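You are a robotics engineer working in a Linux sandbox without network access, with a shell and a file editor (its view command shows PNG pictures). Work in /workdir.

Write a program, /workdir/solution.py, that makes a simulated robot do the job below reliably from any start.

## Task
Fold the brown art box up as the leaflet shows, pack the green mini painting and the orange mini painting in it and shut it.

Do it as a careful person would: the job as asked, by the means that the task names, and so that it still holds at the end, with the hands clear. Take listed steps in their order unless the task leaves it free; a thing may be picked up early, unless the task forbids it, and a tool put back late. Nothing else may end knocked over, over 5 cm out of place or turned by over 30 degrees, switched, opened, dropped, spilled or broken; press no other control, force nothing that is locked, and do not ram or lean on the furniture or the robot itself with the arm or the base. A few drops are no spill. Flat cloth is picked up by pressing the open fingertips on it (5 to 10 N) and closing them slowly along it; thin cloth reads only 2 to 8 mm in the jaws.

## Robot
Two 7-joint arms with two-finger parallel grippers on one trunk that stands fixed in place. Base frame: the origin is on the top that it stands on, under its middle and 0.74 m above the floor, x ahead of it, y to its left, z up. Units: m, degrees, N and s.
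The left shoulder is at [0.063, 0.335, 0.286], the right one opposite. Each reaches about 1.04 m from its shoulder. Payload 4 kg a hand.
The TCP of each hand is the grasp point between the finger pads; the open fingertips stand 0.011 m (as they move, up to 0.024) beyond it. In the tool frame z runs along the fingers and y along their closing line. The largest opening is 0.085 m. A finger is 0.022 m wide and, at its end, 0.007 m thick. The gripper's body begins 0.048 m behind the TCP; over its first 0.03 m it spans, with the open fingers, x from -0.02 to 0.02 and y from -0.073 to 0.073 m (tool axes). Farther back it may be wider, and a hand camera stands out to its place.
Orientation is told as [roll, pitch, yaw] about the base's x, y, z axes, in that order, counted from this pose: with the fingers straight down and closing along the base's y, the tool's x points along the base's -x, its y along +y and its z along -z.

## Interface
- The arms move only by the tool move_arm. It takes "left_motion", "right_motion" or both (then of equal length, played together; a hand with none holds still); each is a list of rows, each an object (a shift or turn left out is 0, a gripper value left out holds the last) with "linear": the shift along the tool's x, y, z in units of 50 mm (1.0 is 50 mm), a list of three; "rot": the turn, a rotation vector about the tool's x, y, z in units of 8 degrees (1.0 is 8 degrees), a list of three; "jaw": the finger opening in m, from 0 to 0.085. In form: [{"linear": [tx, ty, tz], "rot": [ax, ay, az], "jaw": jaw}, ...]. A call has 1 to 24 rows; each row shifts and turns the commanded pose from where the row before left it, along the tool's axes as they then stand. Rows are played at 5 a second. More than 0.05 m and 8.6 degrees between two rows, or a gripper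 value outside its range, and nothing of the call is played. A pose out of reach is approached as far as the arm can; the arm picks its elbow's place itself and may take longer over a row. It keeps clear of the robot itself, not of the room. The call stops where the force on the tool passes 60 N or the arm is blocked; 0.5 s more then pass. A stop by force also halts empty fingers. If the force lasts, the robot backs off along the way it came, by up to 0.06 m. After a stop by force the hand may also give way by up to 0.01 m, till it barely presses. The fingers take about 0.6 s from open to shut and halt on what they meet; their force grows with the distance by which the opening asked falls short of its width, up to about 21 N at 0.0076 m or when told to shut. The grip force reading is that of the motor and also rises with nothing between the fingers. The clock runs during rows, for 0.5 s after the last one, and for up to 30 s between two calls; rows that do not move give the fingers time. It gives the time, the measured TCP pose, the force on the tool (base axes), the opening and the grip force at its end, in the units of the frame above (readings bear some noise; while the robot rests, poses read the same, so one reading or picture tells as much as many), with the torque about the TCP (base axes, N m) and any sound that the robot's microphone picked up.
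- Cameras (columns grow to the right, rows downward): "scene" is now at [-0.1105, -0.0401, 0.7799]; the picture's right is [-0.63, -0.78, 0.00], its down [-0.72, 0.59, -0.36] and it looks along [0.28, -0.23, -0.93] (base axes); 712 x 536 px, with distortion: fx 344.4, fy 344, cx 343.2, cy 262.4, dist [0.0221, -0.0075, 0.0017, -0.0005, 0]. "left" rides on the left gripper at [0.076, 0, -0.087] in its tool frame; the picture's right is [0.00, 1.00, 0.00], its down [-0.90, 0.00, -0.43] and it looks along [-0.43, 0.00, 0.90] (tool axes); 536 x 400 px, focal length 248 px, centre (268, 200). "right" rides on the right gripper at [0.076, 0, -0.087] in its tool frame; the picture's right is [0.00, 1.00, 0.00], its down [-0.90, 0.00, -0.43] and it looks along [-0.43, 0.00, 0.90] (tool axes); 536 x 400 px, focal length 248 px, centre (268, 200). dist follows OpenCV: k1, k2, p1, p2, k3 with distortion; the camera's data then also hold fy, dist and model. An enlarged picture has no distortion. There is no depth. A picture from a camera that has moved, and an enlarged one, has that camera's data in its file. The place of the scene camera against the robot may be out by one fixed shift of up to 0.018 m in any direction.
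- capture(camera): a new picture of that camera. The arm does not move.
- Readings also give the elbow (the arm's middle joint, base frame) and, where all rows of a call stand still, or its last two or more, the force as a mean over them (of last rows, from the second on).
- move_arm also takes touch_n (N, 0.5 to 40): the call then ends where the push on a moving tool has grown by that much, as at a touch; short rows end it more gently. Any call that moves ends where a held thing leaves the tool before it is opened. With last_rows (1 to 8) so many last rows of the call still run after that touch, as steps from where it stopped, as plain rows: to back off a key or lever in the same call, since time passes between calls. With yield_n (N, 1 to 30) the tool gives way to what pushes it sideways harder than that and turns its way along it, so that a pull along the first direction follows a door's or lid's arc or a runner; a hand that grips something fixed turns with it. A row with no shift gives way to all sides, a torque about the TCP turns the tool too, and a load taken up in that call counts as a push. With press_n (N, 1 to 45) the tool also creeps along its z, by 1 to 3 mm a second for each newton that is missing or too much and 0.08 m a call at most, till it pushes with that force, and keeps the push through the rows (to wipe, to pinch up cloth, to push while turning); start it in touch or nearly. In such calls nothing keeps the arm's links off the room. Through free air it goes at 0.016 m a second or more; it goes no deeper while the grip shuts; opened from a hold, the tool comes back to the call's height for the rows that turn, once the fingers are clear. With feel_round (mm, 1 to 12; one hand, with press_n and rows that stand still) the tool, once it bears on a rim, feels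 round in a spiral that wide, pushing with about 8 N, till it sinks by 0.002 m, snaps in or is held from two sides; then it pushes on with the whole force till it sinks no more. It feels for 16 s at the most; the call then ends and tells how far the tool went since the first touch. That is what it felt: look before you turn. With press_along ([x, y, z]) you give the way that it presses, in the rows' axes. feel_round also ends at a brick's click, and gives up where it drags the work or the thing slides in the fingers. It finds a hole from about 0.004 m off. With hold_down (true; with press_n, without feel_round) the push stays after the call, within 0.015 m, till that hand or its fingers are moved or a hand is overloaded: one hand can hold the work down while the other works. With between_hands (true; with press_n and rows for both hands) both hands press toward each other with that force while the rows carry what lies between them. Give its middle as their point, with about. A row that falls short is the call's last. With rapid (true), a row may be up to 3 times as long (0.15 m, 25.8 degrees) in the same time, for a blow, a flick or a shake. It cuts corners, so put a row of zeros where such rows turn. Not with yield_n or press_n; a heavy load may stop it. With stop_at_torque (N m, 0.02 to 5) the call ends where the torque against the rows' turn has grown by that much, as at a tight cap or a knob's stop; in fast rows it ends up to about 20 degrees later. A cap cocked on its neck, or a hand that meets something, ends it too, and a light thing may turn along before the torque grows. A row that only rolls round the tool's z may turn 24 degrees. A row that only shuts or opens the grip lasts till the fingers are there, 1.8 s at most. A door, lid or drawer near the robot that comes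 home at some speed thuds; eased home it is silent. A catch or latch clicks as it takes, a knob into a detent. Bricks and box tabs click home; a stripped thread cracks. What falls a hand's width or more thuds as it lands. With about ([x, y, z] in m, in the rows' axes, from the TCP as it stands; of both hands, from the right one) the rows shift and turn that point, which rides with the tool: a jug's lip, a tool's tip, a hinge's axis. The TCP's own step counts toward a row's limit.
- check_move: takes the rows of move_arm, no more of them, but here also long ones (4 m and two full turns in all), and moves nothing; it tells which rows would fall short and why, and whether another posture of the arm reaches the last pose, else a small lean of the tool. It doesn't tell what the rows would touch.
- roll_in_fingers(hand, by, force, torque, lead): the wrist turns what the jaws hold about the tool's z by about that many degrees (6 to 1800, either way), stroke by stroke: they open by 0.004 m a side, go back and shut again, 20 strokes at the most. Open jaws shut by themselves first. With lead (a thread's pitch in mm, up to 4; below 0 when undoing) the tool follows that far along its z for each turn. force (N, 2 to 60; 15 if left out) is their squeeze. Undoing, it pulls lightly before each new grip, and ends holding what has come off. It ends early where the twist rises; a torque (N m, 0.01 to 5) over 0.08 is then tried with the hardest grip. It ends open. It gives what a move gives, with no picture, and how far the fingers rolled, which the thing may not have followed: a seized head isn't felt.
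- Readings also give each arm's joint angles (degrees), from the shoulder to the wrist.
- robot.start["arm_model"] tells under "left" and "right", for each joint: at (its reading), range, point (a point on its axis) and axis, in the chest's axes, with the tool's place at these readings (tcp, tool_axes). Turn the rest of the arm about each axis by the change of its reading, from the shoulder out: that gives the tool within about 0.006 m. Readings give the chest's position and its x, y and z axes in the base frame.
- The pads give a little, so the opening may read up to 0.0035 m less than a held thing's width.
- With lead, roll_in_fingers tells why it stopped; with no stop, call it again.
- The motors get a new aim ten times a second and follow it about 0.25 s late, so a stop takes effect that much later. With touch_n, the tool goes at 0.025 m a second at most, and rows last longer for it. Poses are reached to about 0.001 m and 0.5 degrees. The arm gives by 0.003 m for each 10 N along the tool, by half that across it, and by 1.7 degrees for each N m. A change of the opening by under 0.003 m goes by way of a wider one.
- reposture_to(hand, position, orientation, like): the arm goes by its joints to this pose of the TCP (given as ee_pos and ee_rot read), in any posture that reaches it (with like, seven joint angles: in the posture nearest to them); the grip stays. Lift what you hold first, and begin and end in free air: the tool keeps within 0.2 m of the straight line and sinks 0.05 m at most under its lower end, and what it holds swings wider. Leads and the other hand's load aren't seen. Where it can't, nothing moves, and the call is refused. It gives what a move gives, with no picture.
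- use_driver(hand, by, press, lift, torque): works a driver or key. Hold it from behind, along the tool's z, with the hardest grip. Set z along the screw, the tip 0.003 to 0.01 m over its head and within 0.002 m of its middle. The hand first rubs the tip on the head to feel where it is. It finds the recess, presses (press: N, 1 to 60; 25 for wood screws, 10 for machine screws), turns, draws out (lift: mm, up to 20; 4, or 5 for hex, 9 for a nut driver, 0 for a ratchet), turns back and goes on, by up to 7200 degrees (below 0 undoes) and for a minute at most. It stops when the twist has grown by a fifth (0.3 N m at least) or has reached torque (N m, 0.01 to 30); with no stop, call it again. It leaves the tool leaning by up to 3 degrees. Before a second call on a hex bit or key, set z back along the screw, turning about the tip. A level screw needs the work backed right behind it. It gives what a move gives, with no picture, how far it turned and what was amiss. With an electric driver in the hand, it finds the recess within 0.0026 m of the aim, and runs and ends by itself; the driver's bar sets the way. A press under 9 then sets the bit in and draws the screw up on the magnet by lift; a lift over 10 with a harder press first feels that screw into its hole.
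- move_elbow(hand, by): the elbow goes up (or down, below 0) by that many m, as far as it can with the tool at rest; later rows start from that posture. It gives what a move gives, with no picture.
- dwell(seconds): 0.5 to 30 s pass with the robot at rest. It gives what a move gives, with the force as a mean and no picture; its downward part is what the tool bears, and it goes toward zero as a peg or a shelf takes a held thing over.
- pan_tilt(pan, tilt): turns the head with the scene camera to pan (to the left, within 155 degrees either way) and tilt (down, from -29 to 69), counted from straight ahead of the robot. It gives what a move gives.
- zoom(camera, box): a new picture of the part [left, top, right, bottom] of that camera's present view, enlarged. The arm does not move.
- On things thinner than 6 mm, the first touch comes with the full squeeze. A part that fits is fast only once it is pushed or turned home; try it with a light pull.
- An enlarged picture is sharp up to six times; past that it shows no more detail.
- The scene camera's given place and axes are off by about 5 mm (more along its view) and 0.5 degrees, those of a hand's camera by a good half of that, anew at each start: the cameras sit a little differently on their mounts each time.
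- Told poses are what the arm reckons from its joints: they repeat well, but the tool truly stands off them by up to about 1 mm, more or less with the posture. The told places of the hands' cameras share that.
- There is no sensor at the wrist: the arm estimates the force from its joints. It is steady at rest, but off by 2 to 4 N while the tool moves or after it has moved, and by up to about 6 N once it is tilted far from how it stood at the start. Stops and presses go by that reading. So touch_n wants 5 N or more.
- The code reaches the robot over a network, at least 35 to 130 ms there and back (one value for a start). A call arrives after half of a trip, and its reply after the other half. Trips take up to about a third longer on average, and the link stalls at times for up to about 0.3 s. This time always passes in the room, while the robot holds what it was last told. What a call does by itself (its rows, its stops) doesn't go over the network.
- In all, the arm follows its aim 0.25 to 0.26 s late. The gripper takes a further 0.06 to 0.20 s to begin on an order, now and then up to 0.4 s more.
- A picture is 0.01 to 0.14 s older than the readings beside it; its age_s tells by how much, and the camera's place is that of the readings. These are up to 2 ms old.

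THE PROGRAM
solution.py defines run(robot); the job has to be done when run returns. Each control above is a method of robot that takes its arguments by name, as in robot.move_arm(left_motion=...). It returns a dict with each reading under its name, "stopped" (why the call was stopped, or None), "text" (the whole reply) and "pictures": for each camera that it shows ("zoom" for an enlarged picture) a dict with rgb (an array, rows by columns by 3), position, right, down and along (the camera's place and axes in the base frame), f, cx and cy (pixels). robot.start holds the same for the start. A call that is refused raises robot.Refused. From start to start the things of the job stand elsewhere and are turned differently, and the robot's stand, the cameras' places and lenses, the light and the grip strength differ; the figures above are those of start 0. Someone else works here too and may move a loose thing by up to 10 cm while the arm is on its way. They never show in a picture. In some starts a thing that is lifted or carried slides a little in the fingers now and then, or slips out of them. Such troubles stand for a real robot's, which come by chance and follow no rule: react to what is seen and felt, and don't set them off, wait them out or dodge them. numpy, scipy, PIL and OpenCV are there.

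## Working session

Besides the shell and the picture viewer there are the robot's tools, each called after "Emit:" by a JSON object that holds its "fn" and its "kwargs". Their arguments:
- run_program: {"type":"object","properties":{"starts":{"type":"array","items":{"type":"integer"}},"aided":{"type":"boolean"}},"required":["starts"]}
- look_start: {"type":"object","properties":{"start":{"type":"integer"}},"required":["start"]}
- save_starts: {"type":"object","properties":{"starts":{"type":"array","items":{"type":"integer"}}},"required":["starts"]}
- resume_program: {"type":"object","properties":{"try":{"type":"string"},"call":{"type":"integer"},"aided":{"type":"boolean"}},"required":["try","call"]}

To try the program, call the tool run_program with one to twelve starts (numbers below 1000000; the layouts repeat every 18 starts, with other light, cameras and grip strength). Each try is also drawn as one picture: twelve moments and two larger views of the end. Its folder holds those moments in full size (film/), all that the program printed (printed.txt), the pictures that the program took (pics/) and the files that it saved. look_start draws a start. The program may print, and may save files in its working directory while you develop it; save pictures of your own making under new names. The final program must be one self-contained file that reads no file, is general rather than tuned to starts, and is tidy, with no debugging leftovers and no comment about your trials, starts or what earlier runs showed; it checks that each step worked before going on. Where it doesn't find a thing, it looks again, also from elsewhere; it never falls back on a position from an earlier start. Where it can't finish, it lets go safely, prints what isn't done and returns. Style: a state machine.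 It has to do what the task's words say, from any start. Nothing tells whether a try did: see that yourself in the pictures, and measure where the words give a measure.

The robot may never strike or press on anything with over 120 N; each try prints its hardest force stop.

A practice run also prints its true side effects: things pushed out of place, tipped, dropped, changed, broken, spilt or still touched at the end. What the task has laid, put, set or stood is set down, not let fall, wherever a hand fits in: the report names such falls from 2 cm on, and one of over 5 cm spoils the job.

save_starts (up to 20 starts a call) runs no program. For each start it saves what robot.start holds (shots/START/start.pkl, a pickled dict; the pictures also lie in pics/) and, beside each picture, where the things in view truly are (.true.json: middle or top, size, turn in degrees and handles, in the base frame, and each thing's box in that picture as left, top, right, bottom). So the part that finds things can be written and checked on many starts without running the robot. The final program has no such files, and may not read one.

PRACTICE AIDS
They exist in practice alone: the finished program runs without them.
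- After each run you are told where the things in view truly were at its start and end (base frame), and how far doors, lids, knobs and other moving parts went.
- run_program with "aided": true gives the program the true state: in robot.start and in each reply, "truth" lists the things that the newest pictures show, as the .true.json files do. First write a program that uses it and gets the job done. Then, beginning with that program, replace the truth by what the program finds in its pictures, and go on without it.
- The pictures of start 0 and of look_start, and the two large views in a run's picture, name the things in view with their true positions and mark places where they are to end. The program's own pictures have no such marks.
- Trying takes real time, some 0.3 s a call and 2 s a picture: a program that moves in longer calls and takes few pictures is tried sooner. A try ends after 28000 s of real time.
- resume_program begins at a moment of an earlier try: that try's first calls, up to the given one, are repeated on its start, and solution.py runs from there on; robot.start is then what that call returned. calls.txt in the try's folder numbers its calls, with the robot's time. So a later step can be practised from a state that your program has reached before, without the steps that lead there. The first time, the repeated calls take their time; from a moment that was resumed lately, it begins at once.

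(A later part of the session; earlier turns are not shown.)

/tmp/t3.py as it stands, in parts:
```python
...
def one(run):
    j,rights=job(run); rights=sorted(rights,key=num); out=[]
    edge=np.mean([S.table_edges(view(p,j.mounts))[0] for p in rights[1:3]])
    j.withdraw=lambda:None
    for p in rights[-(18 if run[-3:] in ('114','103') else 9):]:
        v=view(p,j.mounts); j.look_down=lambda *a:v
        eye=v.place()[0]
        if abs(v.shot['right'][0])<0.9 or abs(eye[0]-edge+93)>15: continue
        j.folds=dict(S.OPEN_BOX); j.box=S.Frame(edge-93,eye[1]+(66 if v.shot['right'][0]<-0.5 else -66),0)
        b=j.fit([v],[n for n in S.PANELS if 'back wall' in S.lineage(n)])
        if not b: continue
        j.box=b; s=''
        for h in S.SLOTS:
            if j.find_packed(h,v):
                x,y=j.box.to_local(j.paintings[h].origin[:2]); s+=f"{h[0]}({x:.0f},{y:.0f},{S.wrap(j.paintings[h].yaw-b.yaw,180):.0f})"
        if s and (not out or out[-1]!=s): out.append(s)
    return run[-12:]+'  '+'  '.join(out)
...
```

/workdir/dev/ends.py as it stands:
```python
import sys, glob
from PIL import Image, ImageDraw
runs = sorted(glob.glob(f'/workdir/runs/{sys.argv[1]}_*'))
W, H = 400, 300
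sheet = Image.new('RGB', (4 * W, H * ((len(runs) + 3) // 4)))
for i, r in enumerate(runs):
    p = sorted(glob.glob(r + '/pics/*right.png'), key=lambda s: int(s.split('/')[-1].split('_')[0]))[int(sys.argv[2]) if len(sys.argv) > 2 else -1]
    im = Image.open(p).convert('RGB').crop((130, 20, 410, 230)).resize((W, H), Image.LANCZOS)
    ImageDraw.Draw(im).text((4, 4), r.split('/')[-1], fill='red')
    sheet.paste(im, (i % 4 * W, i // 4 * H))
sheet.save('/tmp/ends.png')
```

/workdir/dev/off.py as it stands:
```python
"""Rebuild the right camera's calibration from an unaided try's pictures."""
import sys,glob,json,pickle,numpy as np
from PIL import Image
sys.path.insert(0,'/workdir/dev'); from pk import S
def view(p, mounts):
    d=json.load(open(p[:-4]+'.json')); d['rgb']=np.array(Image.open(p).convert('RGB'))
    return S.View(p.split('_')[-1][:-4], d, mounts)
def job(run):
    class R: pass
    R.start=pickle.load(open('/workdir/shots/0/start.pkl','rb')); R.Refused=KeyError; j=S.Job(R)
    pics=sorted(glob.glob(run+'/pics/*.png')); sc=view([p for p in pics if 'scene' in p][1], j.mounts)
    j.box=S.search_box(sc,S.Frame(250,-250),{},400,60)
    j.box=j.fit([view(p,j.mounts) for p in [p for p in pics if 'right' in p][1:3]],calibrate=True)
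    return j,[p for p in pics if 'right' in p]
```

Emit:
{"fn": "run_program", "kwargs": {"starts": [118,119,120,127,128,129,130,131,132,133,134,135]}}

```text
start 118: the program ran to its end; ended at 823 s after 402 calls; force stops 0; side effects: none; picture: runs/069_start118/film.png
truly, at the start (base frame, m): brown art box middle [0.206, -0.118, 0.002], turned 89.0 degrees; green mini painting middle [0.229, -0.307, 0.008], turned 177.0 degrees; brown art box inside top [0.204, -0.118, 0.003], turned 89.0 degrees; orange mini painting middle [0.141, 0.145, 0.008], turned 171.0 degrees; brown art box inner wall middle [0.344, -0.121, 0.002], turned to 0.0 degrees (shut 90.0, open 0.0); brown art box wall top middle [0.319, -0.12, 0.002], turned to -0.0 degrees (shut 90.0, open 0.0); brown art box front wall middle [0.294, -0.12, 0.002], turned to -0.0 degrees (shut 90.0, open 0.0); brown art box right front ear middle [0.298, -0.022, 0.002], turned to -0.0 degrees (shut 90.0, open 0.0); brown art box left front ear middle [0.295, -0.218, 0.002], turned to -0.0 degrees (shut 90.0, open 0.0); brown art box right side middle [0.208, -0.02, 0.002], turned to 0.0 degrees (shut 90.0, open 0.0); brown art box left side middle [0.204, -0.216, 0.002], turned to 0.0 degrees (shut 90.0, open 0.0)
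truly, at the end (base frame, m): brown art box middle [0.315, -0.113, 0.002], turned 90.0 degrees; green mini painting middle [0.31, -0.156, 0.011], turned -89.0 degrees; brown art box inside top [0.313, -0.113, 0.003], turned 90.0 degrees; yellow t-shirt middle [0.244, 0.363, 0.022], its own corners (two of the hem, then the upper outer ends) [[0.294, 0.386, 0.003], [0.24, 0.357, 0.002], [0.212, 0.425, 0.001], [0.288, 0.248, 0.002]], the middle of its top edge [0.199, 0.328, 0.002], 22% lying open
truly, parts that move: brown art box inner wall turns from 90 (shut) to 0 (open) degrees: 0 at the start, 0 to 109.4 on the way, 95.2 at the end; brown art box wall top turns from 90 (shut) to 0 (open) degrees: -0 at the start, -0 to 98.8 on the way, 83.8 at the end; brown art box front wall turns from 90 (shut) to 0 (open) degrees: -0 at the start, -0 to 90.8 on the way, 89.3 at the end; brown art box right front ear turns from 90 (shut) to 0 (open) degrees: -0 at the start, -36.9 to 152.5 on the way, 89.5 at the end; brown art box left front ear turns from 90 (shut) to 0 (open) degrees: -0 at the start, -40.5 to 149.2 on the way, 89.5 at the end; brown art box right side turns from 90 (shut) to 0 (open) degrees: 0 at the start, -0.1 to 148.7 on the way, 89 at the end; brown art box left side turns from 90 (shut) to 0 (open) degrees: 0 at the start, 0 to 149.6 on the way, 89 at the end; brown art box back wall turns from 90 (shut) to 0 (open) degrees: -0 at the start, -0.2 to 90.7 on the way, 89.1 at the end
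Trouble in lock_front: the inner wall's edge caught on a finger
Trouble in lock_front: the inner wall's edge caught on a finger
The box is folded, packed and shut.

start 119: the program ran to its end; ended at 791 s after 390 calls; force stops 0; side effects: none; picture: runs/069_start119/film.png
truly, at the start (base frame, m): brown art box middle [0.245, -0.114, 0.002], turned 50.0 degrees; green mini painting middle [0.158, -0.295, 0.008], turned 11.0 degrees; brown art box inside top [0.243, -0.113, 0.003], turned 50.0 degrees; orange mini painting middle [0.271, 0.168, 0.008], turned 101.0 degrees; brown art box right front ear middle [0.377, -0.097, 0.002], turned to -0.0 degrees (shut 90.0, open 0.0); brown art box right side middle [0.308, -0.039, 0.002], turned to 0.0 degrees (shut 90.0, open 0.0); brown art box inner wall middle [0.35, -0.203, 0.002], turned to 0.0 degrees (shut 90.0, open 0.0); brown art box wall top middle [0.331, -0.187, 0.002], turned to -0.0 degrees (shut 90.0, open 0.0); brown art box front wall middle [0.312, -0.171, 0.002], turned to -0.0 degrees (shut 90.0, open 0.0); brown art box left front ear middle [0.251, -0.247, 0.002], turned to -0.0 degrees (shut 90.0, open 0.0); brown art box right back ear middle [0.24, 0.017, 0.002], turned to 0.0 degrees (shut 90.0, open 0.0)
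truly, at the end (base frame, m): brown art box middle [0.314, -0.116, 0.002], turned 90.0 degrees; brown art box inside top [0.312, -0.116, 0.003], turned 90.0 degrees; orange mini painting middle [0.309, -0.089, 0.011], turned 90.0 degrees; yellow t-shirt middle [0.244, 0.363, 0.022], its own corners (two of the hem, then the upper outer ends) [[0.294, 0.386, 0.003], [0.24, 0.357, 0.002], [0.212, 0.425, 0.001], [0.288, 0.248, 0.002]], the middle of its top edge [0.199, 0.328, 0.002], 22% lying open
truly, parts that move: brown art box right front ear turns from 90 (shut) to 0 (open) degrees: -0 at the start, -50.2 to 154.5 on the way, 89.5 at the end; brown art box right side turns from 90 (shut) to 0 (open) degrees: 0 at the start, 0 to 152.1 on the way, 89.1 at the end; brown art box inner wall turns from 90 (shut) to 0 (open) degrees: 0 at the start, 0 to 109.7 on the way, 95 at the end; brown art box wall top turns from 90 (shut) to 0 (open) degrees: -0 at the start, -0 to 98.6 on the way, 84 at the end; brown art box front wall turns from 90 (shut) to 0 (open) degrees: -0 at the start, -0 to 90.7 on the way, 89.3 at the end; brown art box left front ear turns from 90 (shut) to 0 (open) degrees: -0 at the start, -42.9 to 153.2 on the way, 89.5 at the end; brown art box right back ear turns from 90 (shut) to 0 (open) degrees: 0 at the start, -50.2 to 150.1 on the way, 89.3 at the end; brown art box back wall turns from 90 (shut) to 0 (open) degrees: -0 at the start, -0.2 to 90.6 on the way, 87.4 at the end
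The box is folded, packed and shut.

start 120: the program ran to its end; ended at 697 s after 351 calls; force stops 0; side effects: none; picture: runs/069_start120/film.png
truly, at the start (base frame, m): brown art box middle [0.232, -0.108, 0.002], turned 78.0 degrees; green mini painting middle [0.254, -0.315, 0.008], turned -62.0 degrees; brown art box inside top [0.231, -0.108, 0.003], turned 78.0 degrees; orange mini painting middle [0.108, 0.14, 0.008], turned -86.0 degrees; brown art box inner wall middle [0.367, -0.136, 0.002], turned to 0.0 degrees (shut 90.0, open 0.0); brown art box right front ear middle [0.34, -0.03, 0.002], turned to -0.0 degrees (shut 90.0, open 0.0); brown art box wall top middle [0.343, -0.131, 0.002], turned to -0.0 degrees (shut 90.0, open 0.0); brown art box front wall middle [0.319, -0.126, 0.002], turned to -0.0 degrees (shut 90.0, open 0.0); brown art box left front ear middle [0.301, -0.222, 0.002], turned to -0.0 degrees (shut 90.0, open 0.0); brown art box right side middle [0.252, -0.012, 0.002], turned to 0.0 degrees (shut 90.0, open 0.0)
truly, at the end (base frame, m): brown art box inside top [0.313, -0.114, 0.003], turned 90.0 degrees; orange mini painting middle [0.308, -0.085, 0.011], turned -90.0 degrees; yellow t-shirt middle [0.244, 0.363, 0.022], its own corners (two of the hem, then the upper outer ends) [[0.294, 0.386, 0.003], [0.24, 0.357, 0.002], [0.212, 0.425, 0.001], [0.288, 0.248, 0.002]], the middle of its top edge [0.199, 0.328, 0.002], 22% lying open
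truly, parts that move: brown art box inner wall turns from 90 (shut) to 0 (open) degrees: 0 at the start, 0 to 112.2 on the way, 96.5 at the end; brown art box right front ear turns from 90 (shut) to 0 (open) degrees: -0 at the start, -45.6 to 152.8 on the way, 89.5 at the end; brown art box wall top turns from 90 (shut) to 0 (open) degrees: -0 at the start, -0 to 99 on the way, 82.5 at the end; brown art box front wall turns from 90 (shut) to 0 (open) degrees: -0 at the start, -0 to 90.7 on the way, 89.4 at the end; brown art box left front ear turns from 90 (shut) to 0 (open) degrees: -0 at the start, -40.2 to 152.3 on the way, 89.5 at the end; brown art box right side turns from 90 (shut) to 0 (open) degrees: 0 at the start, 0 to 150.9 on the way, 89 at the end; brown art box left side turns from 90 (shut) to 0 (open) degrees: 0 at the start, 0 to 149.5 on the way, 89 at the end; brown art box back wall turns from 90 (shut) to 0 (open) degrees: -0 at the start, -0.2 to 90.6 on the way, 89 at the end
The box is folded, packed and shut.

start 127: the program ran to its end; ended at 747 s after 391 calls; force stops 0; side effects: none; picture: runs/069_start127/film.png
truly, at the start (base frame, m): brown art box middle [0.227, -0.098, 0.002], turned 101.0 degrees; green mini painting middle [0.326, -0.299, 0.008], turned -102.0 degrees; brown art box inside top [0.225, -0.098, 0.003], turned 101.0 degrees; orange mini painting middle [0.331, 0.083, 0.008], turned -117.0 degrees; brown art box inner wall middle [0.362, -0.071, 0.002], turned to 0.0 degrees (shut 90.0, open 0.0); brown art box wall top middle [0.338, -0.076, 0.002], turned to -0.0 degrees (shut 90.0, open 0.0); brown art box right front ear middle [0.296, 0.016, 0.002], turned to -0.0 degrees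 (shut 90.0, open 0.0); brown art box front wall middle [0.313, -0.081, 0.002], turned to -0.0 degrees (shut 90.0, open 0.0); brown art box right side middle [0.208, -0.001, 0.002], turned to 0.0 degrees (shut 90.0, open 0.0); brown art box left front ear middle [0.334, -0.177, 0.002], turned to -0.0 degrees (shut 90.0, open 0.0); brown art box left side middle [0.246, -0.194, 0.002], turned to 0.0 degrees (shut 90.0, open 0.0); brown art box right back ear middle [0.122, -0.019, 0.002], turned to 0.0 degrees (shut 90.0, open 0.0); brown art box back wall middle [0.14, -0.115, 0.002], turned to -0.0 degrees (shut 90.0, open 0.0); brown art box left back ear middle [0.16, -0.211, 0.002], turned to 0.0 degrees (shut 90.0, open 0.0); brown art box right lid wing middle [0.039, -0.045, 0.002], turned to 0.0 degrees (shut 90.0, open 0.0); brown art box lid middle [0.059, -0.131, 0.002], turned to -0.0 degrees (shut 90.0, open 0.0)
truly, at the end (base frame, m): brown art box middle [0.314, -0.114, 0.002], turned 90.0 degrees; brown art box inside top [0.313, -0.114, 0.003], turned 90.0 degrees; orange mini painting middle [0.312, -0.085, 0.011], turned -91.0 degrees; yellow t-shirt middle [0.244, 0.363, 0.022], its own corners (two of the hem, then the upper outer ends) [[0.294, 0.386, 0.003], [0.24, 0.357, 0.002], [0.212, 0.425, 0.001], [0.288, 0.248, 0.002]], the middle of its top edge [0.199, 0.328, 0.002], 22% lying open
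truly, parts that move: brown art box inner wall turns from 90 (shut) to 0 (open) degrees: 0 at the start, 0 to 113.6 on the way, 95.8 at the end; brown art box wall top turns from 90 (shut) to 0 (open) degrees: -0 at the start, -0 to 98.7 on the way, 83.2 at the end; brown art box right front ear turns from 90 (shut) to 0 (open) degrees: -0 at the start, -44.2 to 150 on the way, 89.5 at the end; brown art box front wall turns from 90 (shut) to 0 (open) degrees: -0 at the start, -0 to 90.8 on the way, 89.3 at the end; brown art box right side turns from 90 (shut) to 0 (open) degrees: 0 at the start, 0 to 150.5 on the way, 89.2 at the end; brown art box left front ear turns from 90 (shut) to 0 (open) degrees: -0 at the start, -38.3 to 152.8 on the way, 89.5 at the end; brown art box left side turns from 90 (shut) to 0 (open) degrees: 0 at the start, 0 to 149 on the way, 89.2 at the end; brown art box right back ear turns from 90 (shut) to 0 (open) degrees: 0 at the start, -44.2 to 153.9 on the way, 89.4 at the end
The box is folded, packed and shut.

start 128: the program ran to its end; ended at 774 s after 374 calls; force stops 0; side effects: none; picture: runs/069_start128/film.png
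truly, at the start (base frame, m): brown art box middle [0.233, -0.123, 0.002], turned 120.0 degrees; green mini painting middle [0.259, -0.344, 0.008], turned 53.0 degrees; brown art box inside top [0.231, -0.124, 0.003], turned 120.0 degrees; orange mini painting middle [0.178, 0.122, 0.008], turned 95.0 degrees; brown art box inner wall middle [0.351, -0.054, 0.002], turned to 0.0 degrees (shut 90.0, open 0.0); brown art box wall top middle [0.33, -0.066, 0.002], turned to -0.0 degrees (shut 90.0, open 0.0); brown art box left front ear middle [0.36, -0.162, 0.002], turned to -0.0 degrees (shut 90.0, open 0.0); brown art box front wall middle [0.309, -0.079, 0.002], turned to -0.0 degrees (shut 90.0, open 0.0); brown art box right front ear middle [0.261, 0.007, 0.002], turned to -0.0 degrees (shut 90.0, open 0.0); brown art box left side middle [0.282, -0.208, 0.002], turned to 0.0 degrees (shut 90.0, open 0.0)
truly, at the end (base frame, m): brown art box middle [0.311, -0.115, 0.002], turned 90.0 degrees; brown art box inside top [0.309, -0.115, 0.003], turned 90.0 degrees; orange mini painting middle [0.306, -0.085, 0.011], turned 91.0 degrees; yellow t-shirt middle [0.244, 0.363, 0.022], its own corners (two of the hem, then the upper outer ends) [[0.294, 0.386, 0.003], [0.24, 0.357, 0.002], [0.212, 0.425, 0.001], [0.288, 0.248, 0.002]], the middle of its top edge [0.199, 0.328, 0.002], 22% lying open
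truly, parts that move: brown art box inner wall turns from 90 (shut) to 0 (open) degrees: 0 at the start, 0 to 108.5 on the way, 95.7 at the end; brown art box wall top turns from 90 (shut) to 0 (open) degrees: -0 at the start, -0 to 98.7 on the way, 83.3 at the end; brown art box left front ear turns from 90 (shut) to 0 (open) degrees: -0 at the start, -43.5 to 152.8 on the way, 89.5 at the end; brown art box front wall turns from 90 (shut) to 0 (open) degrees: -0 at the start, -0 to 90.8 on the way, 89.3 at the end; brown art box right front ear turns from 90 (shut) to 0 (open) degrees: -0 at the start, -37.5 to 153.3 on the way, 89.5 at the end; brown art box left side turns from 90 (shut) to 0 (open) degrees: 0 at the start, 0 to 150.3 on the way, 89.1 at the end; brown art box back wall turns from 90 (shut) to 0 (open) degrees: -0 at the start, -0.2 to 90.6 on the way, 87.7 at the end; brown art box left back ear turns from 90 (shut) to 0 (open) degrees: 0 at the start, -43.5 to 157.6 on the way, 91 at the end
The box is folded, packed and shut.

start 129: the program ran to its end; ended at 715 s after 366 calls; force stops 0; side effects: none; picture: runs/069_start129/film.png
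truly, at the start (base frame, m): brown art box middle [0.228, -0.137, 0.002], turned 85.0 degrees; green mini painting middle [0.314, -0.329, 0.008], turned -119.0 degrees; brown art box inside top [0.227, -0.137, 0.003], turned 85.0 degrees; orange mini painting middle [0.178, 0.131, 0.008], turned -37.0 degrees; brown art box inner wall middle [0.365, -0.149, 0.002], turned to 0.0 degrees (shut 90.0, open 0.0); brown art box wall top middle [0.341, -0.147, 0.002], turned to -0.0 degrees (shut 90.0, open 0.0); brown art box right front ear middle [0.327, -0.047, 0.002], turned to -0.0 degrees (shut 90.0, open 0.0); brown art box front wall middle [0.316, -0.145, 0.002], turned to -0.0 degrees (shut 90.0, open 0.0); brown art box left front ear middle [0.309, -0.243, 0.002], turned to -0.0 degrees (shut 90.0, open 0.0); brown art box right side middle [0.237, -0.039, 0.002], turned to 0.0 degrees (shut 90.0, open 0.0)
truly, at the end (base frame, m): brown art box middle [0.313, -0.112, 0.002], turned 90.0 degrees; green mini painting middle [0.31, -0.156, 0.011], turned -89.0 degrees; brown art box inside top [0.312, -0.112, 0.003], turned 90.0 degrees; orange mini painting middle [0.309, -0.082, 0.011], turned -90.0 degrees; yellow t-shirt middle [0.244, 0.363, 0.022], its own corners (two of the hem, then the upper outer ends) [[0.294, 0.386, 0.003], [0.24, 0.357, 0.002], [0.212, 0.425, 0.001], [0.288, 0.248, 0.002]], the middle of its top edge [0.199, 0.328, 0.002], 22% lying open
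truly, parts that move: brown art box inner wall turns from 90 (shut) to 0 (open) degrees: 0 at the start, 0 to 114.9 on the way, 93.2 at the end; brown art box wall top turns from 90 (shut) to 0 (open) degrees: -0 at the start, -0 to 98.8 on the way, 85.8 at the end; brown art box right front ear turns from 90 (shut) to 0 (open) degrees: -0 at the start, -48 to 150.5 on the way, 89.5 at the end; brown art box front wall turns from 90 (shut) to 0 (open) degrees: -0 at the start, -0 to 90.7 on the way, 89.3 at the end; brown art box left front ear turns from 90 (shut) to 0 (open) degrees: -0 at the start, -54.5 to 154.4 on the way, 89.5 at the end; brown art box right side turns from 90 (shut) to 0 (open) degrees: 0 at the start, 0 to 151.5 on the way, 89.3 at the end; brown art box left side turns from 90 (shut) to 0 (open) degrees: 0 at the start, 0 to 153.3 on the way, 89.5 at the end; brown art box back wall turns from 90 (shut) to 0 (open) degrees: -0 at the start, -0.2 to 90.6 on the way, 87.1 at the end
The box is folded, packed and shut.

start 130: the program ran to its end; ended at 830 s after 420 calls; force stops 0; side effects: none; picture: runs/069_start130/film.png
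truly, at the start (base frame, m): brown art box middle [0.243, -0.319, 0.002], turned 72.0 degrees; green mini painting middle [0.038, -0.551, 0.008], turned -78.0 degrees; brown art box inside top [0.242, -0.319, 0.003], turned 72.0 degrees; orange mini painting middle [0.253, -0.12, 0.008], turned -68.0 degrees; brown art box left front ear middle [0.299, -0.44, 0.002], turned to -0.0 degrees (shut 90.0, open 0.0); brown art box inner wall middle [0.375, -0.361, 0.002], turned to 0.0 degrees (shut 90.0, open 0.0); brown art box wall top middle [0.351, -0.354, 0.002], turned to -0.0 degrees (shut 90.0, open 0.0); brown art box right front ear middle [0.359, -0.254, 0.002], turned to -0.0 degrees (shut 90.0, open 0.0); brown art box front wall middle [0.327, -0.346, 0.002], turned to -0.0 degrees (shut 90.0, open 0.0); brown art box right side middle [0.274, -0.226, 0.002], turned to 0.0 degrees (shut 90.0, open 0.0); brown art box left side middle [0.213, -0.413, 0.002], turned to 0.0 degrees (shut 90.0, open 0.0); brown art box right back ear middle [0.19, -0.199, 0.002], turned to 0.0 degrees (shut 90.0, open 0.0); yellow t-shirt middle [0.244, 0.163, 0.022], its own corners (two of the hem, then the upper outer ends) [[0.294, 0.186, 0.003], [0.24, 0.157, 0.002], [0.212, 0.225, 0.001], [0.288, 0.048, 0.002]], the middle of its top edge [0.199, 0.128, 0.002], 22% lying open
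truly, at the end (base frame, m): brown art box inside top [0.318, -0.113, 0.003], turned 90.0 degrees; yellow t-shirt middle [0.244, 0.163, 0.022], its own corners (two of the hem, then the upper outer ends) [[0.294, 0.186, 0.003], [0.24, 0.157, 0.002], [0.212, 0.225, 0.001], [0.288, 0.048, 0.002]], the middle of its top edge [0.199, 0.128, 0.002], 22% lying open
truly, parts that move: brown art box left front ear turns from 90 (shut) to 0 (open) degrees: -0 at the start, -45.7 to 151.6 on the way, 89.5 at the end; brown art box inner wall turns from 90 (shut) to 0 (open) degrees: 0 at the start, 0 to 109.8 on the way, 96.1 at the end; brown art box wall top turns from 90 (shut) to 0 (open) degrees: -0 at the start, -0 to 98.7 on the way, 82.9 at the end; brown art box right front ear turns from 90 (shut) to 0 (open) degrees: -0 at the start, -44 to 155.3 on the way, 89.5 at the end; brown art box front wall turns from 90 (shut) to 0 (open) degrees: -0 at the start, -0 to 90.7 on the way, 89.3 at the end; brown art box right side turns from 90 (shut) to 0 (open) degrees: 0 at the start, 0 to 150.5 on the way, 88.9 at the end; brown art box left side turns from 90 (shut) to 0 (open) degrees: 0 at the start, 0 to 150.9 on the way, 88.9 at the end; brown art box right back ear turns from 90 (shut) to 0 (open) degrees: 0 at the start, -44 to 154.1 on the way, 89.3 at the end
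Trouble in shut: the lid did not go down
The box is folded, packed and shut.

start 131: the program ran to its end; ended at 819 s after 404 calls; force stops 0; side effects: none; picture: runs/069_start131/film.png
truly, at the start (base frame, m): brown art box middle [0.187, -0.149, 0.002], turned 110.0 degrees; green mini painting middle [0.21, -0.361, 0.008], turned 3.0 degrees; brown art box inside top [0.185, -0.15, 0.003], turned 110.0 degrees; orange mini painting middle [0.17, 0.14, 0.008], turned 63.0 degrees; brown art box inner wall middle [0.316, -0.103, 0.002], turned to 0.0 degrees (shut 90.0, open 0.0); brown art box wall top middle [0.293, -0.111, 0.002], turned to -0.0 degrees (shut 90.0, open 0.0); brown art box front wall middle [0.27, -0.119, 0.002], turned to -0.0 degrees (shut 90.0, open 0.0); brown art box left front ear middle [0.305, -0.211, 0.002], turned to -0.0 degrees (shut 90.0, open 0.0); brown art box right front ear middle [0.239, -0.026, 0.002], turned to -0.0 degrees (shut 90.0, open 0.0); brown art box left side middle [0.22, -0.242, 0.002], turned to 0.0 degrees (shut 90.0, open 0.0); brown art box right side middle [0.154, -0.057, 0.002], turned to 0.0 degrees (shut 90.0, open 0.0)
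truly, at the end (base frame, m): brown art box inside top [0.312, -0.112, 0.003], turned 90.0 degrees; orange mini painting middle [0.31, -0.082, 0.011], turned 90.0 degrees; yellow t-shirt middle [0.244, 0.313, 0.022], its own corners (two of the hem, then the upper outer ends) [[0.294, 0.336, 0.003], [0.24, 0.307, 0.002], [0.212, 0.375, 0.001], [0.288, 0.198, 0.002]], the middle of its top edge [0.199, 0.278, 0.002], 22% lying open
truly, parts that move: brown art box inner wall turns from 90 (shut) to 0 (open) degrees: 0 at the start, 0 to 119.1 on the way, 97.6 at the end; brown art box wall top turns from 90 (shut) to 0 (open) degrees: -0 at the start, -0 to 98.7 on the way, 81.3 at the end; brown art box front wall turns from 90 (shut) to 0 (open) degrees: -0 at the start, -0 to 90.8 on the way, 89.4 at the end; brown art box left front ear turns from 90 (shut) to 0 (open) degrees: -0 at the start, -34.2 to 151 on the way, 89.5 at the end; brown art box right front ear turns from 90 (shut) to 0 (open) degrees: -0 at the start, -34.1 to 156.4 on the way, 89.5 at the end; brown art box left side turns from 90 (shut) to 0 (open) degrees: 0 at the start, 0 to 148.1 on the way, 89 at the end; brown art box right side turns from 90 (shut) to 0 (open) degrees: 0 at the start, 0 to 148.1 on the way, 89 at the end; brown art box back wall turns from 90 (shut) to 0 (open) degrees: -0 at the start, -0.4 to 90.6 on the way, 89.7 at the end
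Trouble in lock_front: the inner wall's edge caught on a finger
The box is folded, packed and shut.

start 132: the program ran to its end; ended at 725 s after 362 calls; force stops 0; side effects: none; picture: runs/069_start132/film.png
truly, at the start (base frame, m): brown art box middle [0.21, -0.123, 0.002], turned 104.0 degrees; green mini painting middle [0.31, -0.312, 0.008], turned -113.0 degrees; brown art box inside top [0.209, -0.123, 0.003], turned 104.0 degrees; orange mini painting middle [0.134, 0.146, 0.008], turned -142.0 degrees; brown art box inner wall middle [0.344, -0.089, 0.002], turned to 0.0 degrees (shut 90.0, open 0.0); brown art box left front ear middle [0.322, -0.196, 0.002], turned to -0.0 degrees (shut 90.0, open 0.0); brown art box wall top middle [0.32, -0.095, 0.002], turned to -0.0 degrees (shut 90.0, open 0.0); brown art box left side middle [0.234, -0.218, 0.002], turned to 0.0 degrees (shut 90.0, open 0.0); brown art box front wall middle [0.296, -0.101, 0.002], turned to -0.0 degrees (shut 90.0, open 0.0); brown art box right front ear middle [0.274, -0.006, 0.002], turned to -0.0 degrees (shut 90.0, open 0.0); brown art box left back ear middle [0.149, -0.239, 0.002], turned to 0.0 degrees (shut 90.0, open 0.0)
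truly, at the end (base frame, m): green mini painting middle [0.308, -0.156, 0.011], turned -89.0 degrees; brown art box inside top [0.31, -0.113, 0.003], turned 90.0 degrees; orange mini painting middle [0.307, -0.085, 0.011], turned -90.0 degrees; yellow t-shirt middle [0.244, 0.363, 0.022], its own corners (two of the hem, then the upper outer ends) [[0.294, 0.386, 0.003], [0.24, 0.357, 0.002], [0.212, 0.425, 0.001], [0.288, 0.248, 0.002]], the middle of its top edge [0.199, 0.328, 0.002], 22% lying open
truly, parts that move: brown art box inner wall turns from 90 (shut) to 0 (open) degrees: 0 at the start, 0 to 108.9 on the way, 96 at the end; brown art box left front ear turns from 90 (shut) to 0 (open) degrees: -0 at the start, -41 to 152.9 on the way, 89.5 at the end; brown art box wall top turns from 90 (shut) to 0 (open) degrees: -0 at the start, -0 to 99 on the way, 83 at the end; brown art box left side turns from 90 (shut) to 0 (open) degrees: 0 at the start, 0 to 149.7 on the way, 89 at the end; brown art box front wall turns from 90 (shut) to 0 (open) degrees: -0 at the start, -0 to 90.7 on the way, 89.3 at the end; brown art box right front ear turns from 90 (shut) to 0 (open) degrees: -0 at the start, -33.1 to 154.2 on the way, 89.5 at the end; brown art box left back ear turns from 90 (shut) to 0 (open) degrees: 0 at the start, -40.9 to 156.1 on the way, 89.7 at the end; brown art box right side turns from 90 (shut) to 0 (open) degrees: 0 at the start, 0 to 147.8 on the way, 89 at the end
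The box is folded, packed and shut.

start 133: the program ran to its end; ended at 708 s after 353 calls; force stops 0; side effects: none; picture: runs/069_start133/film.png
truly, at the start (base frame, m): brown art box middle [0.237, -0.118, 0.002], turned 84.0 degrees; green mini painting middle [0.279, -0.331, 0.008], turned 67.0 degrees; brown art box inside top [0.236, -0.118, 0.003], turned 84.0 degrees; orange mini painting middle [0.221, 0.133, 0.008], turned 131.0 degrees; brown art box right front ear middle [0.337, -0.03, 0.002], turned to -0.0 degrees (shut 90.0, open 0.0); brown art box inner wall middle [0.374, -0.132, 0.002], turned to 0.0 degrees (shut 90.0, open 0.0); brown art box wall top middle [0.35, -0.129, 0.002], turned to -0.0 degrees (shut 90.0, open 0.0); brown art box front wall middle [0.325, -0.127, 0.002], turned to -0.0 degrees (shut 90.0, open 0.0); brown art box right side middle [0.247, -0.021, 0.002], turned to 0.0 degrees (shut 90.0, open 0.0); brown art box left front ear middle [0.318, -0.225, 0.002], turned to -0.0 degrees (shut 90.0, open 0.0); brown art box right back ear middle [0.16, -0.012, 0.002], turned to 0.0 degrees (shut 90.0, open 0.0); brown art box left side middle [0.228, -0.216, 0.002], turned to 0.0 degrees (shut 90.0, open 0.0); brown art box back wall middle [0.149, -0.11, 0.002], turned to -0.0 degrees (shut 90.0, open 0.0); brown art box left back ear middle [0.141, -0.207, 0.002], turned to 0.0 degrees (shut 90.0, open 0.0); brown art box right lid wing middle [0.073, -0.014, 0.002], turned to 0.0 degrees (shut 90.0, open 0.0); brown art box lid middle [0.067, -0.102, 0.002], turned to -0.0 degrees (shut 90.0, open 0.0)
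truly, at the end (base frame, m): brown art box middle [0.312, -0.114, 0.002], turned 90.0 degrees; green mini painting middle [0.306, -0.156, 0.011], turned 91.0 degrees; brown art box inside top [0.311, -0.114, 0.003], turned 90.0 degrees; orange mini painting middle [0.308, -0.084, 0.011], turned 90.0 degrees; yellow t-shirt middle [0.244, 0.363, 0.022], its own corners (two of the hem, then the upper outer ends) [[0.294, 0.386, 0.003], [0.24, 0.357, 0.002], [0.212, 0.425, 0.001], [0.288, 0.248, 0.002]], the middle of its top edge [0.199, 0.328, 0.002], 22% lying open
truly, parts that move: brown art box right front ear turns from 90 (shut) to 0 (open) degrees: -0 at the start, -38.5 to 152.8 on the way, 89.5 at the end; brown art box inner wall turns from 90 (shut) to 0 (open) degrees: 0 at the start, 0 to 109.9 on the way, 95.6 at the end; brown art box wall top turns from 90 (shut) to 0 (open) degrees: -0 at the start, -0 to 98.7 on the way, 83.4 at the end; brown art box front wall turns from 90 (shut) to 0 (open) degrees: -0 at the start, -0 to 90.7 on the way, 89.3 at the end; brown art box right side turns from 90 (shut) to 0 (open) degrees: 0 at the start, 0 to 149.1 on the way, 89.1 at the end; brown art box left front ear turns from 90 (shut) to 0 (open) degrees: -0 at the start, -42 to 153.6 on the way, 89.5 at the end; brown art box right back ear turns from 90 (shut) to 0 (open) degrees: 0 at the start, -38.5 to 153.1 on the way, 89.4 at the end; brown art box left side turns from 90 (shut) to 0 (open) degrees: 0 at the start, 0 to 150 on the way, 89.1 at the end
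The box is folded, packed and shut.

start 134: the program ran to its end; ended at 939 s after 483 calls; force stops 0; side effects: none; picture: runs/069_start134/film.png
truly, at the start (base frame, m): brown art box middle [0.279, -0.41, 0.002], turned 82.0 degrees; green mini painting middle [0.151, -0.579, 0.008], turned -110.0 degrees; brown art box inside top [0.277, -0.41, 0.003], turned 82.0 degrees; orange mini painting middle [0.245, -0.082, 0.008], turned 76.0 degrees; brown art box left lid wing middle [0.095, -0.474, 0.002], turned to 0.0 degrees (shut 90.0, open 0.0); brown art box left back ear middle [0.179, -0.496, 0.002], turned to 0.0 degrees (shut 90.0, open 0.0); yellow t-shirt middle [0.294, 0.113, 0.022], its own corners (two of the hem, then the upper outer ends) [[0.344, 0.136, 0.003], [0.29, 0.107, 0.002], [0.262, 0.175, 0.001], [0.338, -0.002, 0.002]], the middle of its top edge [0.249, 0.078, 0.002], 22% lying open; brown art box left side middle [0.266, -0.507, 0.002], turned to 0.0 degrees (shut 90.0, open 0.0); box leaflet middle [-0.128, -0.375, 0.133], turned 90.0 degrees; brown art box lid middle [0.109, -0.387, 0.002], turned to -0.0 degrees (shut 90.0, open 0.0); brown art box lid flap middle [0.031, -0.377, 0.002], turned to 0.0 degrees (shut 90.0, open 0.0); brown art box back wall middle [0.191, -0.398, 0.002], turned to -0.0 degrees (shut 90.0, open 0.0)
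truly, at the end (base frame, m): brown art box middle [0.364, -0.114, 0.002], turned 90.0 degrees; brown art box inside top [0.362, -0.114, 0.003], turned 90.0 degrees; yellow t-shirt middle [0.294, 0.113, 0.022], its own corners (two of the hem, then the upper outer ends) [[0.344, 0.136, 0.003], [0.29, 0.107, 0.002], [0.262, 0.175, 0.001], [0.338, -0.002, 0.002]], the middle of its top edge [0.249, 0.078, 0.002], 22% lying open; brown art box left side middle [0.364, -0.191, 0.023], turned to 89.1 degrees (shut 90.0, open 0.0); brown art box left lid wing middle [0.36, -0.187, 0.028], turned to 88.4 degrees (shut 90.0, open 0.0)
truly, parts that move: brown art box left lid wing turns from 90 (shut) to 0 (open) degrees: 0 at the start, 0 to 151.8 on the way, 88.4 at the end; brown art box left back ear turns from 90 (shut) to 0 (open) degrees: 0 at the start, -40.1 to 158.3 on the way, 91.3 at the end; brown art box left side turns from 90 (shut) to 0 (open) degrees: 0 at the start, 0 to 149.6 on the way, 89.1 at the end; brown art box lid turns from 90 (shut) to 0 (open) degrees: -0 at the start, -0.3 to 92.8 on the way, 92.8 at the end; brown art box lid flap turns from 90 (shut) to 0 (open) degrees: 0 at the start, 0 to 98.3 on the way, 86.8 at the end; brown art box back wall turns from 90 (shut) to 0 (open) degrees: -0 at the start, -0.2 to 90.6 on the way, 87.6 at the end; brown art box left front ear turns from 90 (shut) to 0 (open) degrees: -0 at the start, -40.2 to 154.2 on the way, 89.5 at the end; brown art box inner wall turns from 90 (shut) to 0 (open) degrees: 0 at the start, 0 to 110.8 on the way, 95.8 at the end
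Trouble in pack: the green painting is not between the fingers
Trouble in pack: a move stopped: stopped in row 11 (right hand): the held thing left the tool; the commanded pose is now the measured one
Trouble in pack: a move stopped: stopped in row 12 (right hand): the held thing left the tool; the commanded pose is now the measured one
The box is folded, packed and shut.

start 135: the program ran to its end; ended at 885 s after 444 calls; force stops 0; side effects: none; picture: runs/069_start135/film.png
truly, at the start (base frame, m): brown art box middle [0.291, -0.361, 0.002], turned 62.0 degrees; green mini painting middle [0.15, -0.565, 0.008], turned 8.0 degrees; brown art box inside top [0.289, -0.36, 0.003], turned 62.0 degrees; orange mini painting middle [0.303, -0.125, 0.008], turned 18.0 degrees; yellow t-shirt middle [0.294, 0.113, 0.022], its own corners (two of the hem, then the upper outer ends) [[0.344, 0.136, 0.003], [0.29, 0.107, 0.002], [0.262, 0.175, 0.001], [0.338, -0.002, 0.002]], the middle of its top edge [0.249, 0.078, 0.002], 22% lying open; brown art box right front ear middle [0.417, -0.317, 0.002], turned to -0.0 degrees (shut 90.0, open 0.0); brown art box right side middle [0.337, -0.274, 0.002], turned to 0.0 degrees (shut 90.0, open 0.0)
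truly, at the end (base frame, m): brown art box middle [0.364, -0.112, 0.002], turned 90.0 degrees; brown art box inside top [0.362, -0.112, 0.003], turned 90.0 degrees; yellow t-shirt middle [0.294, 0.113, 0.022], its own corners (two of the hem, then the upper outer ends) [[0.344, 0.136, 0.003], [0.29, 0.107, 0.002], [0.262, 0.175, 0.001], [0.338, -0.002, 0.002]], the middle of its top edge [0.249, 0.078, 0.002], 22% lying open; brown art box left side middle [0.364, -0.189, 0.023], turned to 89.1 degrees (shut 90.0, open 0.0); brown art box left lid wing middle [0.361, -0.184, 0.028], turned to 89.7 degrees (shut 90.0, open 0.0)
truly, parts that move: brown art box right front ear turns from 90 (shut) to 0 (open) degrees: -0 at the start, -34.7 to 154 on the way, 89.5 at the end; brown art box right side turns from 90 (shut) to 0 (open) degrees: 0 at the start, -0.1 to 148.2 on the way, 89.1 at the end; brown art box left front ear turns from 90 (shut) to 0 (open) degrees: -0 at the start, -40 to 157.3 on the way, 89.5 at the end; brown art box inner wall turns from 90 (shut) to 0 (open) degrees: 0 at the start, 0 to 116.5 on the way, 98.1 at the end; brown art box wall top turns from 90 (shut) to 0 (open) degrees: -0 at the start, -0 to 98.8 on the way, 80.8 at the end; brown art box front wall turns from 90 (shut) to 0 (open) degrees: -0 at the start, -0 to 90.9 on the way, 89.4 at the end; brown art box left side turns from 90 (shut) to 0 (open) degrees: 0 at the start, -0.1 to 149.5 on the way, 89.1 at the end; brown art box left back ear turns from 90 (shut) to 0 (open) degrees: 0 at the start, -39.9 to 156.9 on the way, 89.6 at the end
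The box is folded, packed and shut.
```

```bash
cd /workdir && python3 dev/ends.py 069 && cp /tmp/ends.png /tmp/ends_a.png && python3 dev/ends.py 069 -2 && cp /tmp/ends.png /tmp/ends_b.png; sed -i 's/06\[04\]_/069_/' /tmp/t3.py; sed -i "s/in ('114','103')/in ('130','134')/" /tmp/t3.py; OMP_NUM_THREADS=1 python3 /tmp/t3.py
```

```text
069_start118  g(-5,-29,-6)  g(-6,-42,-5)  g(-6,-42,-5)o(-0,28,1)  g(-6,-42,-5)o(1,28,1)
069_start119  g(-8,-30,-6)  g(-5,-40,-5)  g(-7,-40,-5)o(-3,27,-2)
069_start120  g(-4,-31,-6)  g(-4,-42,-3)  g(-4,-44,-2)o(-7,29,-2)  g(-4,-43,-3)o(-7,29,-2)
069_start127  g(-5,-29,-6)  g(-5,-41,-4)  g(-5,-42,-5)o(-3,30,-3)  g(-4,-42,-6)o(-4,30,-5)
069_start128  g(-4,-29,-6)  g(-4,-42,-2)  g(-4,-41,-2)o(-5,30,-3)  g(-4,-41,-2)o(-5,30,-4)
069_start129  g(-4,-27,-6)  g(-4,-39,-4)  g(-4,-44,-4)o(-5,30,-6)  g(-4,-44,-4)o(-5,29,-5)
069_start130  g(-7,-27,-2)  g(-6,-39,-5)  g(-6,-40,-3)o(-3,31,-2)  g(-7,-40,-2)o(-3,31,-2)  g(-6,-41,-3)o(-3,31,-2)
069_start131  g(-3,-30,-6)  g(-3,-41,-5)  g(-3,-42,-4)o(-3,30,-2)  g(-3,-41,-5)o(-2,30,-1)
069_start132  g(-4,-29,-6)  g(-4,-42,-4)  g(-3,-42,-4)o(-5,28,-5)  g(-4,-42,-4)o(-6,28,-5)
069_start133  g(-6,-30,-6)  g(-4,-40,-6)  g(-6,-42,-5)o(-3,30,1)  g(-6,-41,-6)o(-2,29,-2)
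069_start134  g(-8,-29,-8)  g(-6,-41,-6)  g(-8,-41,-5)  g(-7,-41,-6)  g(-7,-41,-5)o(-5,29,-7)  g(-7,-41,-6)o(-5,29,-7)
069_start135  g(-2,-30,-7)  g(-0,-40,-5)  g(-0,-42,-5)o(-3,30,-7)  g(-1,-43,-5)o(-4,30,-7)
```

View /tmp/ends_a.png

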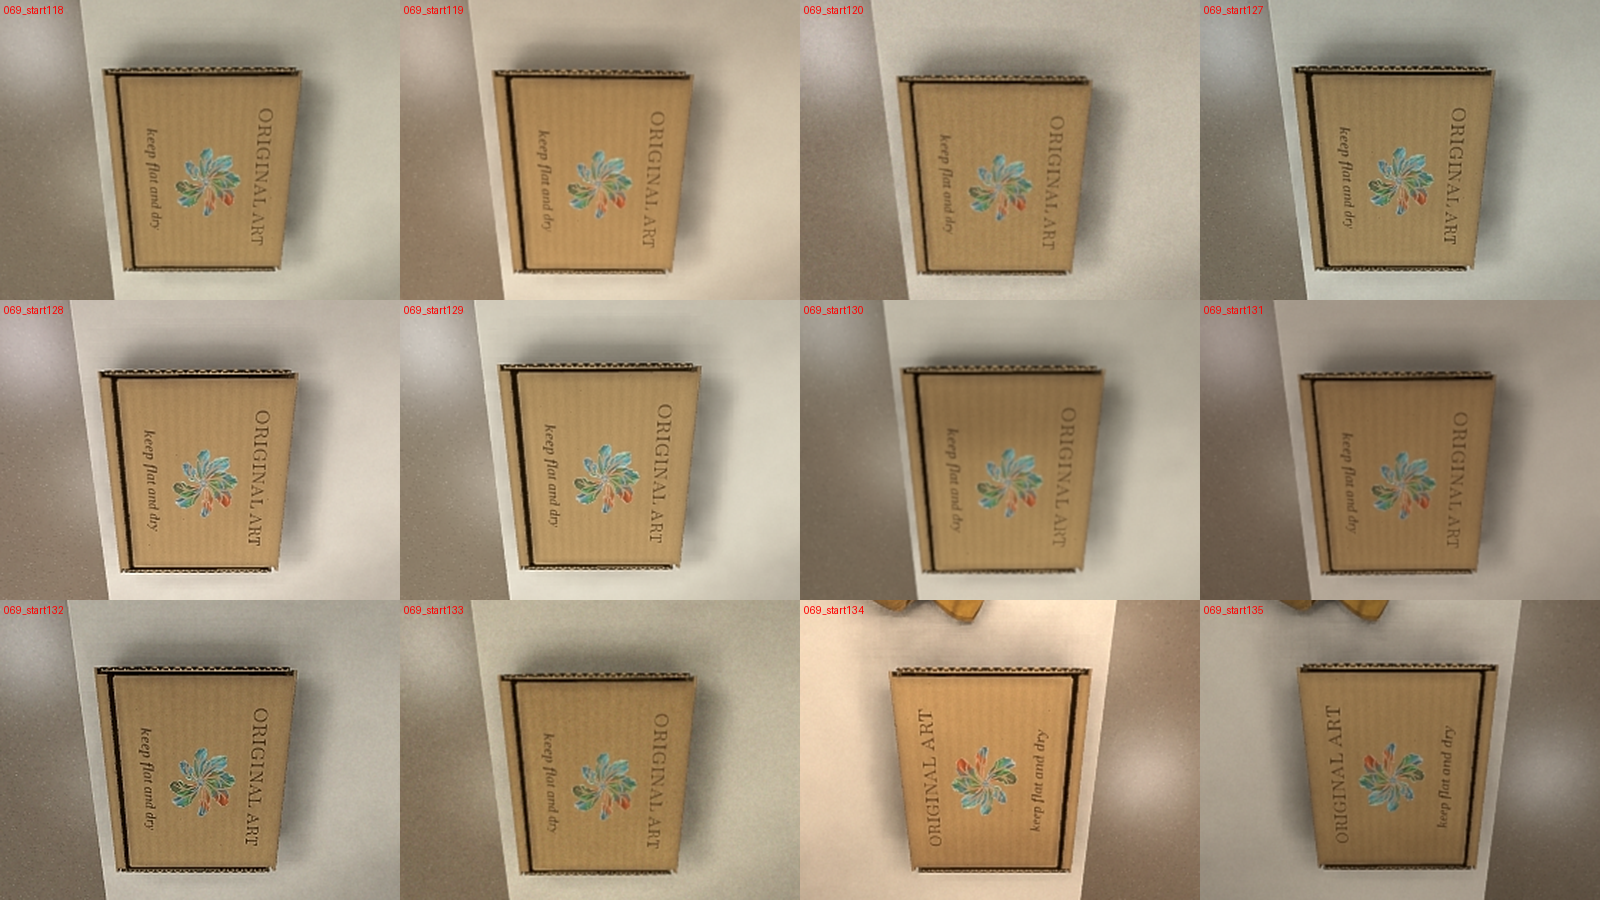

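View /tmp/ends_b.png

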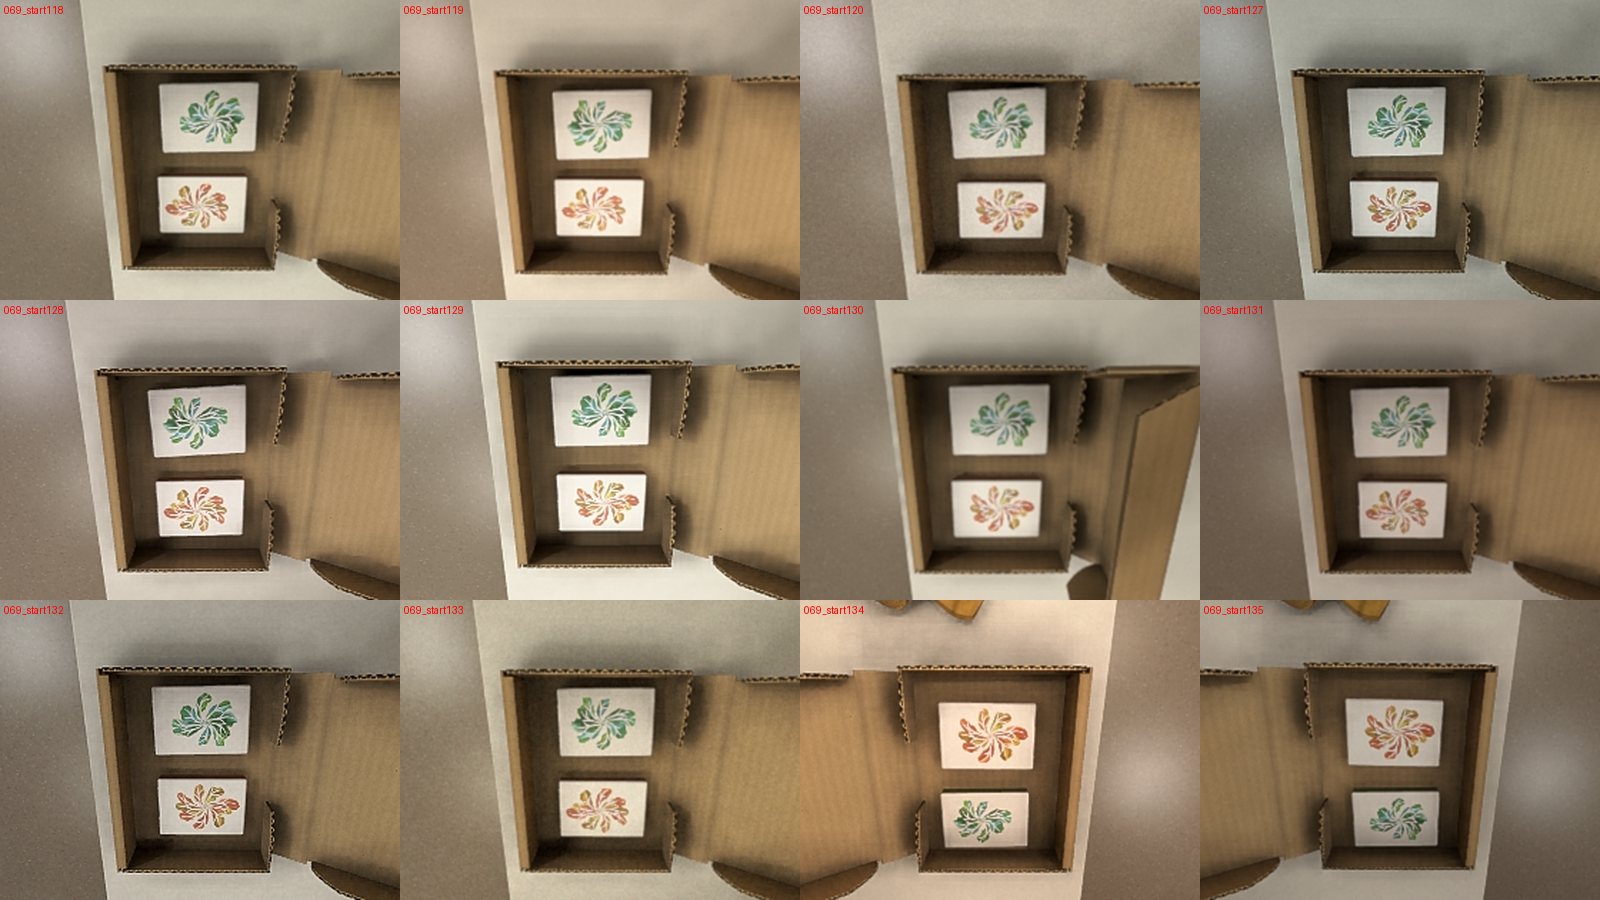

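```bash
cd /workdir && tail -82 runs/069_start130/calls.txt | awk '{d=$2-p; p=$2; printf "%s:%s(%.1f) ", $1, substr($4,1,4), d}'; echo; ls runs/069_start130/pics | grep png | sort -n | tail -8; ls runs/069_start130/film
```

```text
339:move(655.2) 340:capt(0.1) 341:move(4.4) 342:move(2.7) 343:move(2.2) 344:move(0.7) 345:move(1.2) 346:move(3.3) 347:capt(0.1) 348:move(5.5) 349:move(1.6) 350:chec(0.0) 351:move(1.6) 352:capt(0.0) 353:move(1.9) 354:move(1.4) 355:move(1.8) 356:move(5.4) 357:move(1.5) 358:move(1.9) 359:move(2.4) 360:move(1.1) 361:move(1.2) 362:move(0.9) 363:move(3.6) 364:capt(0.0) 365:move(2.2) 366:capt(0.1) 367:move(5.3) 368:repo(1.8) 369:move(3.3) 370:move(3.0) 371:move(1.1) 372:move(1.4) 373:move(2.9) 374:move(2.4) 375:move(0.9) 376:move(2.6) 377:move(1.3) 378:move(2.4) 379:move(3.9) 380:move(1.6) 381:move(2.3) 382:move(0.8) 383:move(3.0) 384:move(1.5) 385:move(1.7) 386:move(1.6) 387:move(1.7) 388:move(3.2) 389:move(0.8) 390:move(5.2) 391:move(3.4) 392:capt(0.1) 393:move(5.3) 394:repo(2.6) 395:move(3.7) 396:move(1.5) 397:move(2.9) 398:move(1.2) 399:move(1.3) 400:move(3.8) 401:move(0.9) 402:move(2.6) 403:move(1.5) 404:move(2.4) 405:move(4.0) 406:move(1.7) 407:move(1.8) 408:move(1.7) 409:move(1.8) 410:dwel(4.5) 411:move(1.6) 412:move(2.1) 413:move(2.5) 414:move(0.8) 415:dwel(3.5) 416:move(3.1) 417:capt(0.1) 418:move(6.2) 419:move(0.7) 420:move(0.8) 
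373_right.png
386_right.png
393_right.png
398_right.png
411_right.png
413_right.png
441_right.png
467_right.png
00_0s.png
01_27s.png
02_53s.png
03_95s.png
04_137s.png
05_198s.png
06_254s.png
07_359s.png
08_493s.png
09_650s.png
10_720s.png
11_830s.png
```

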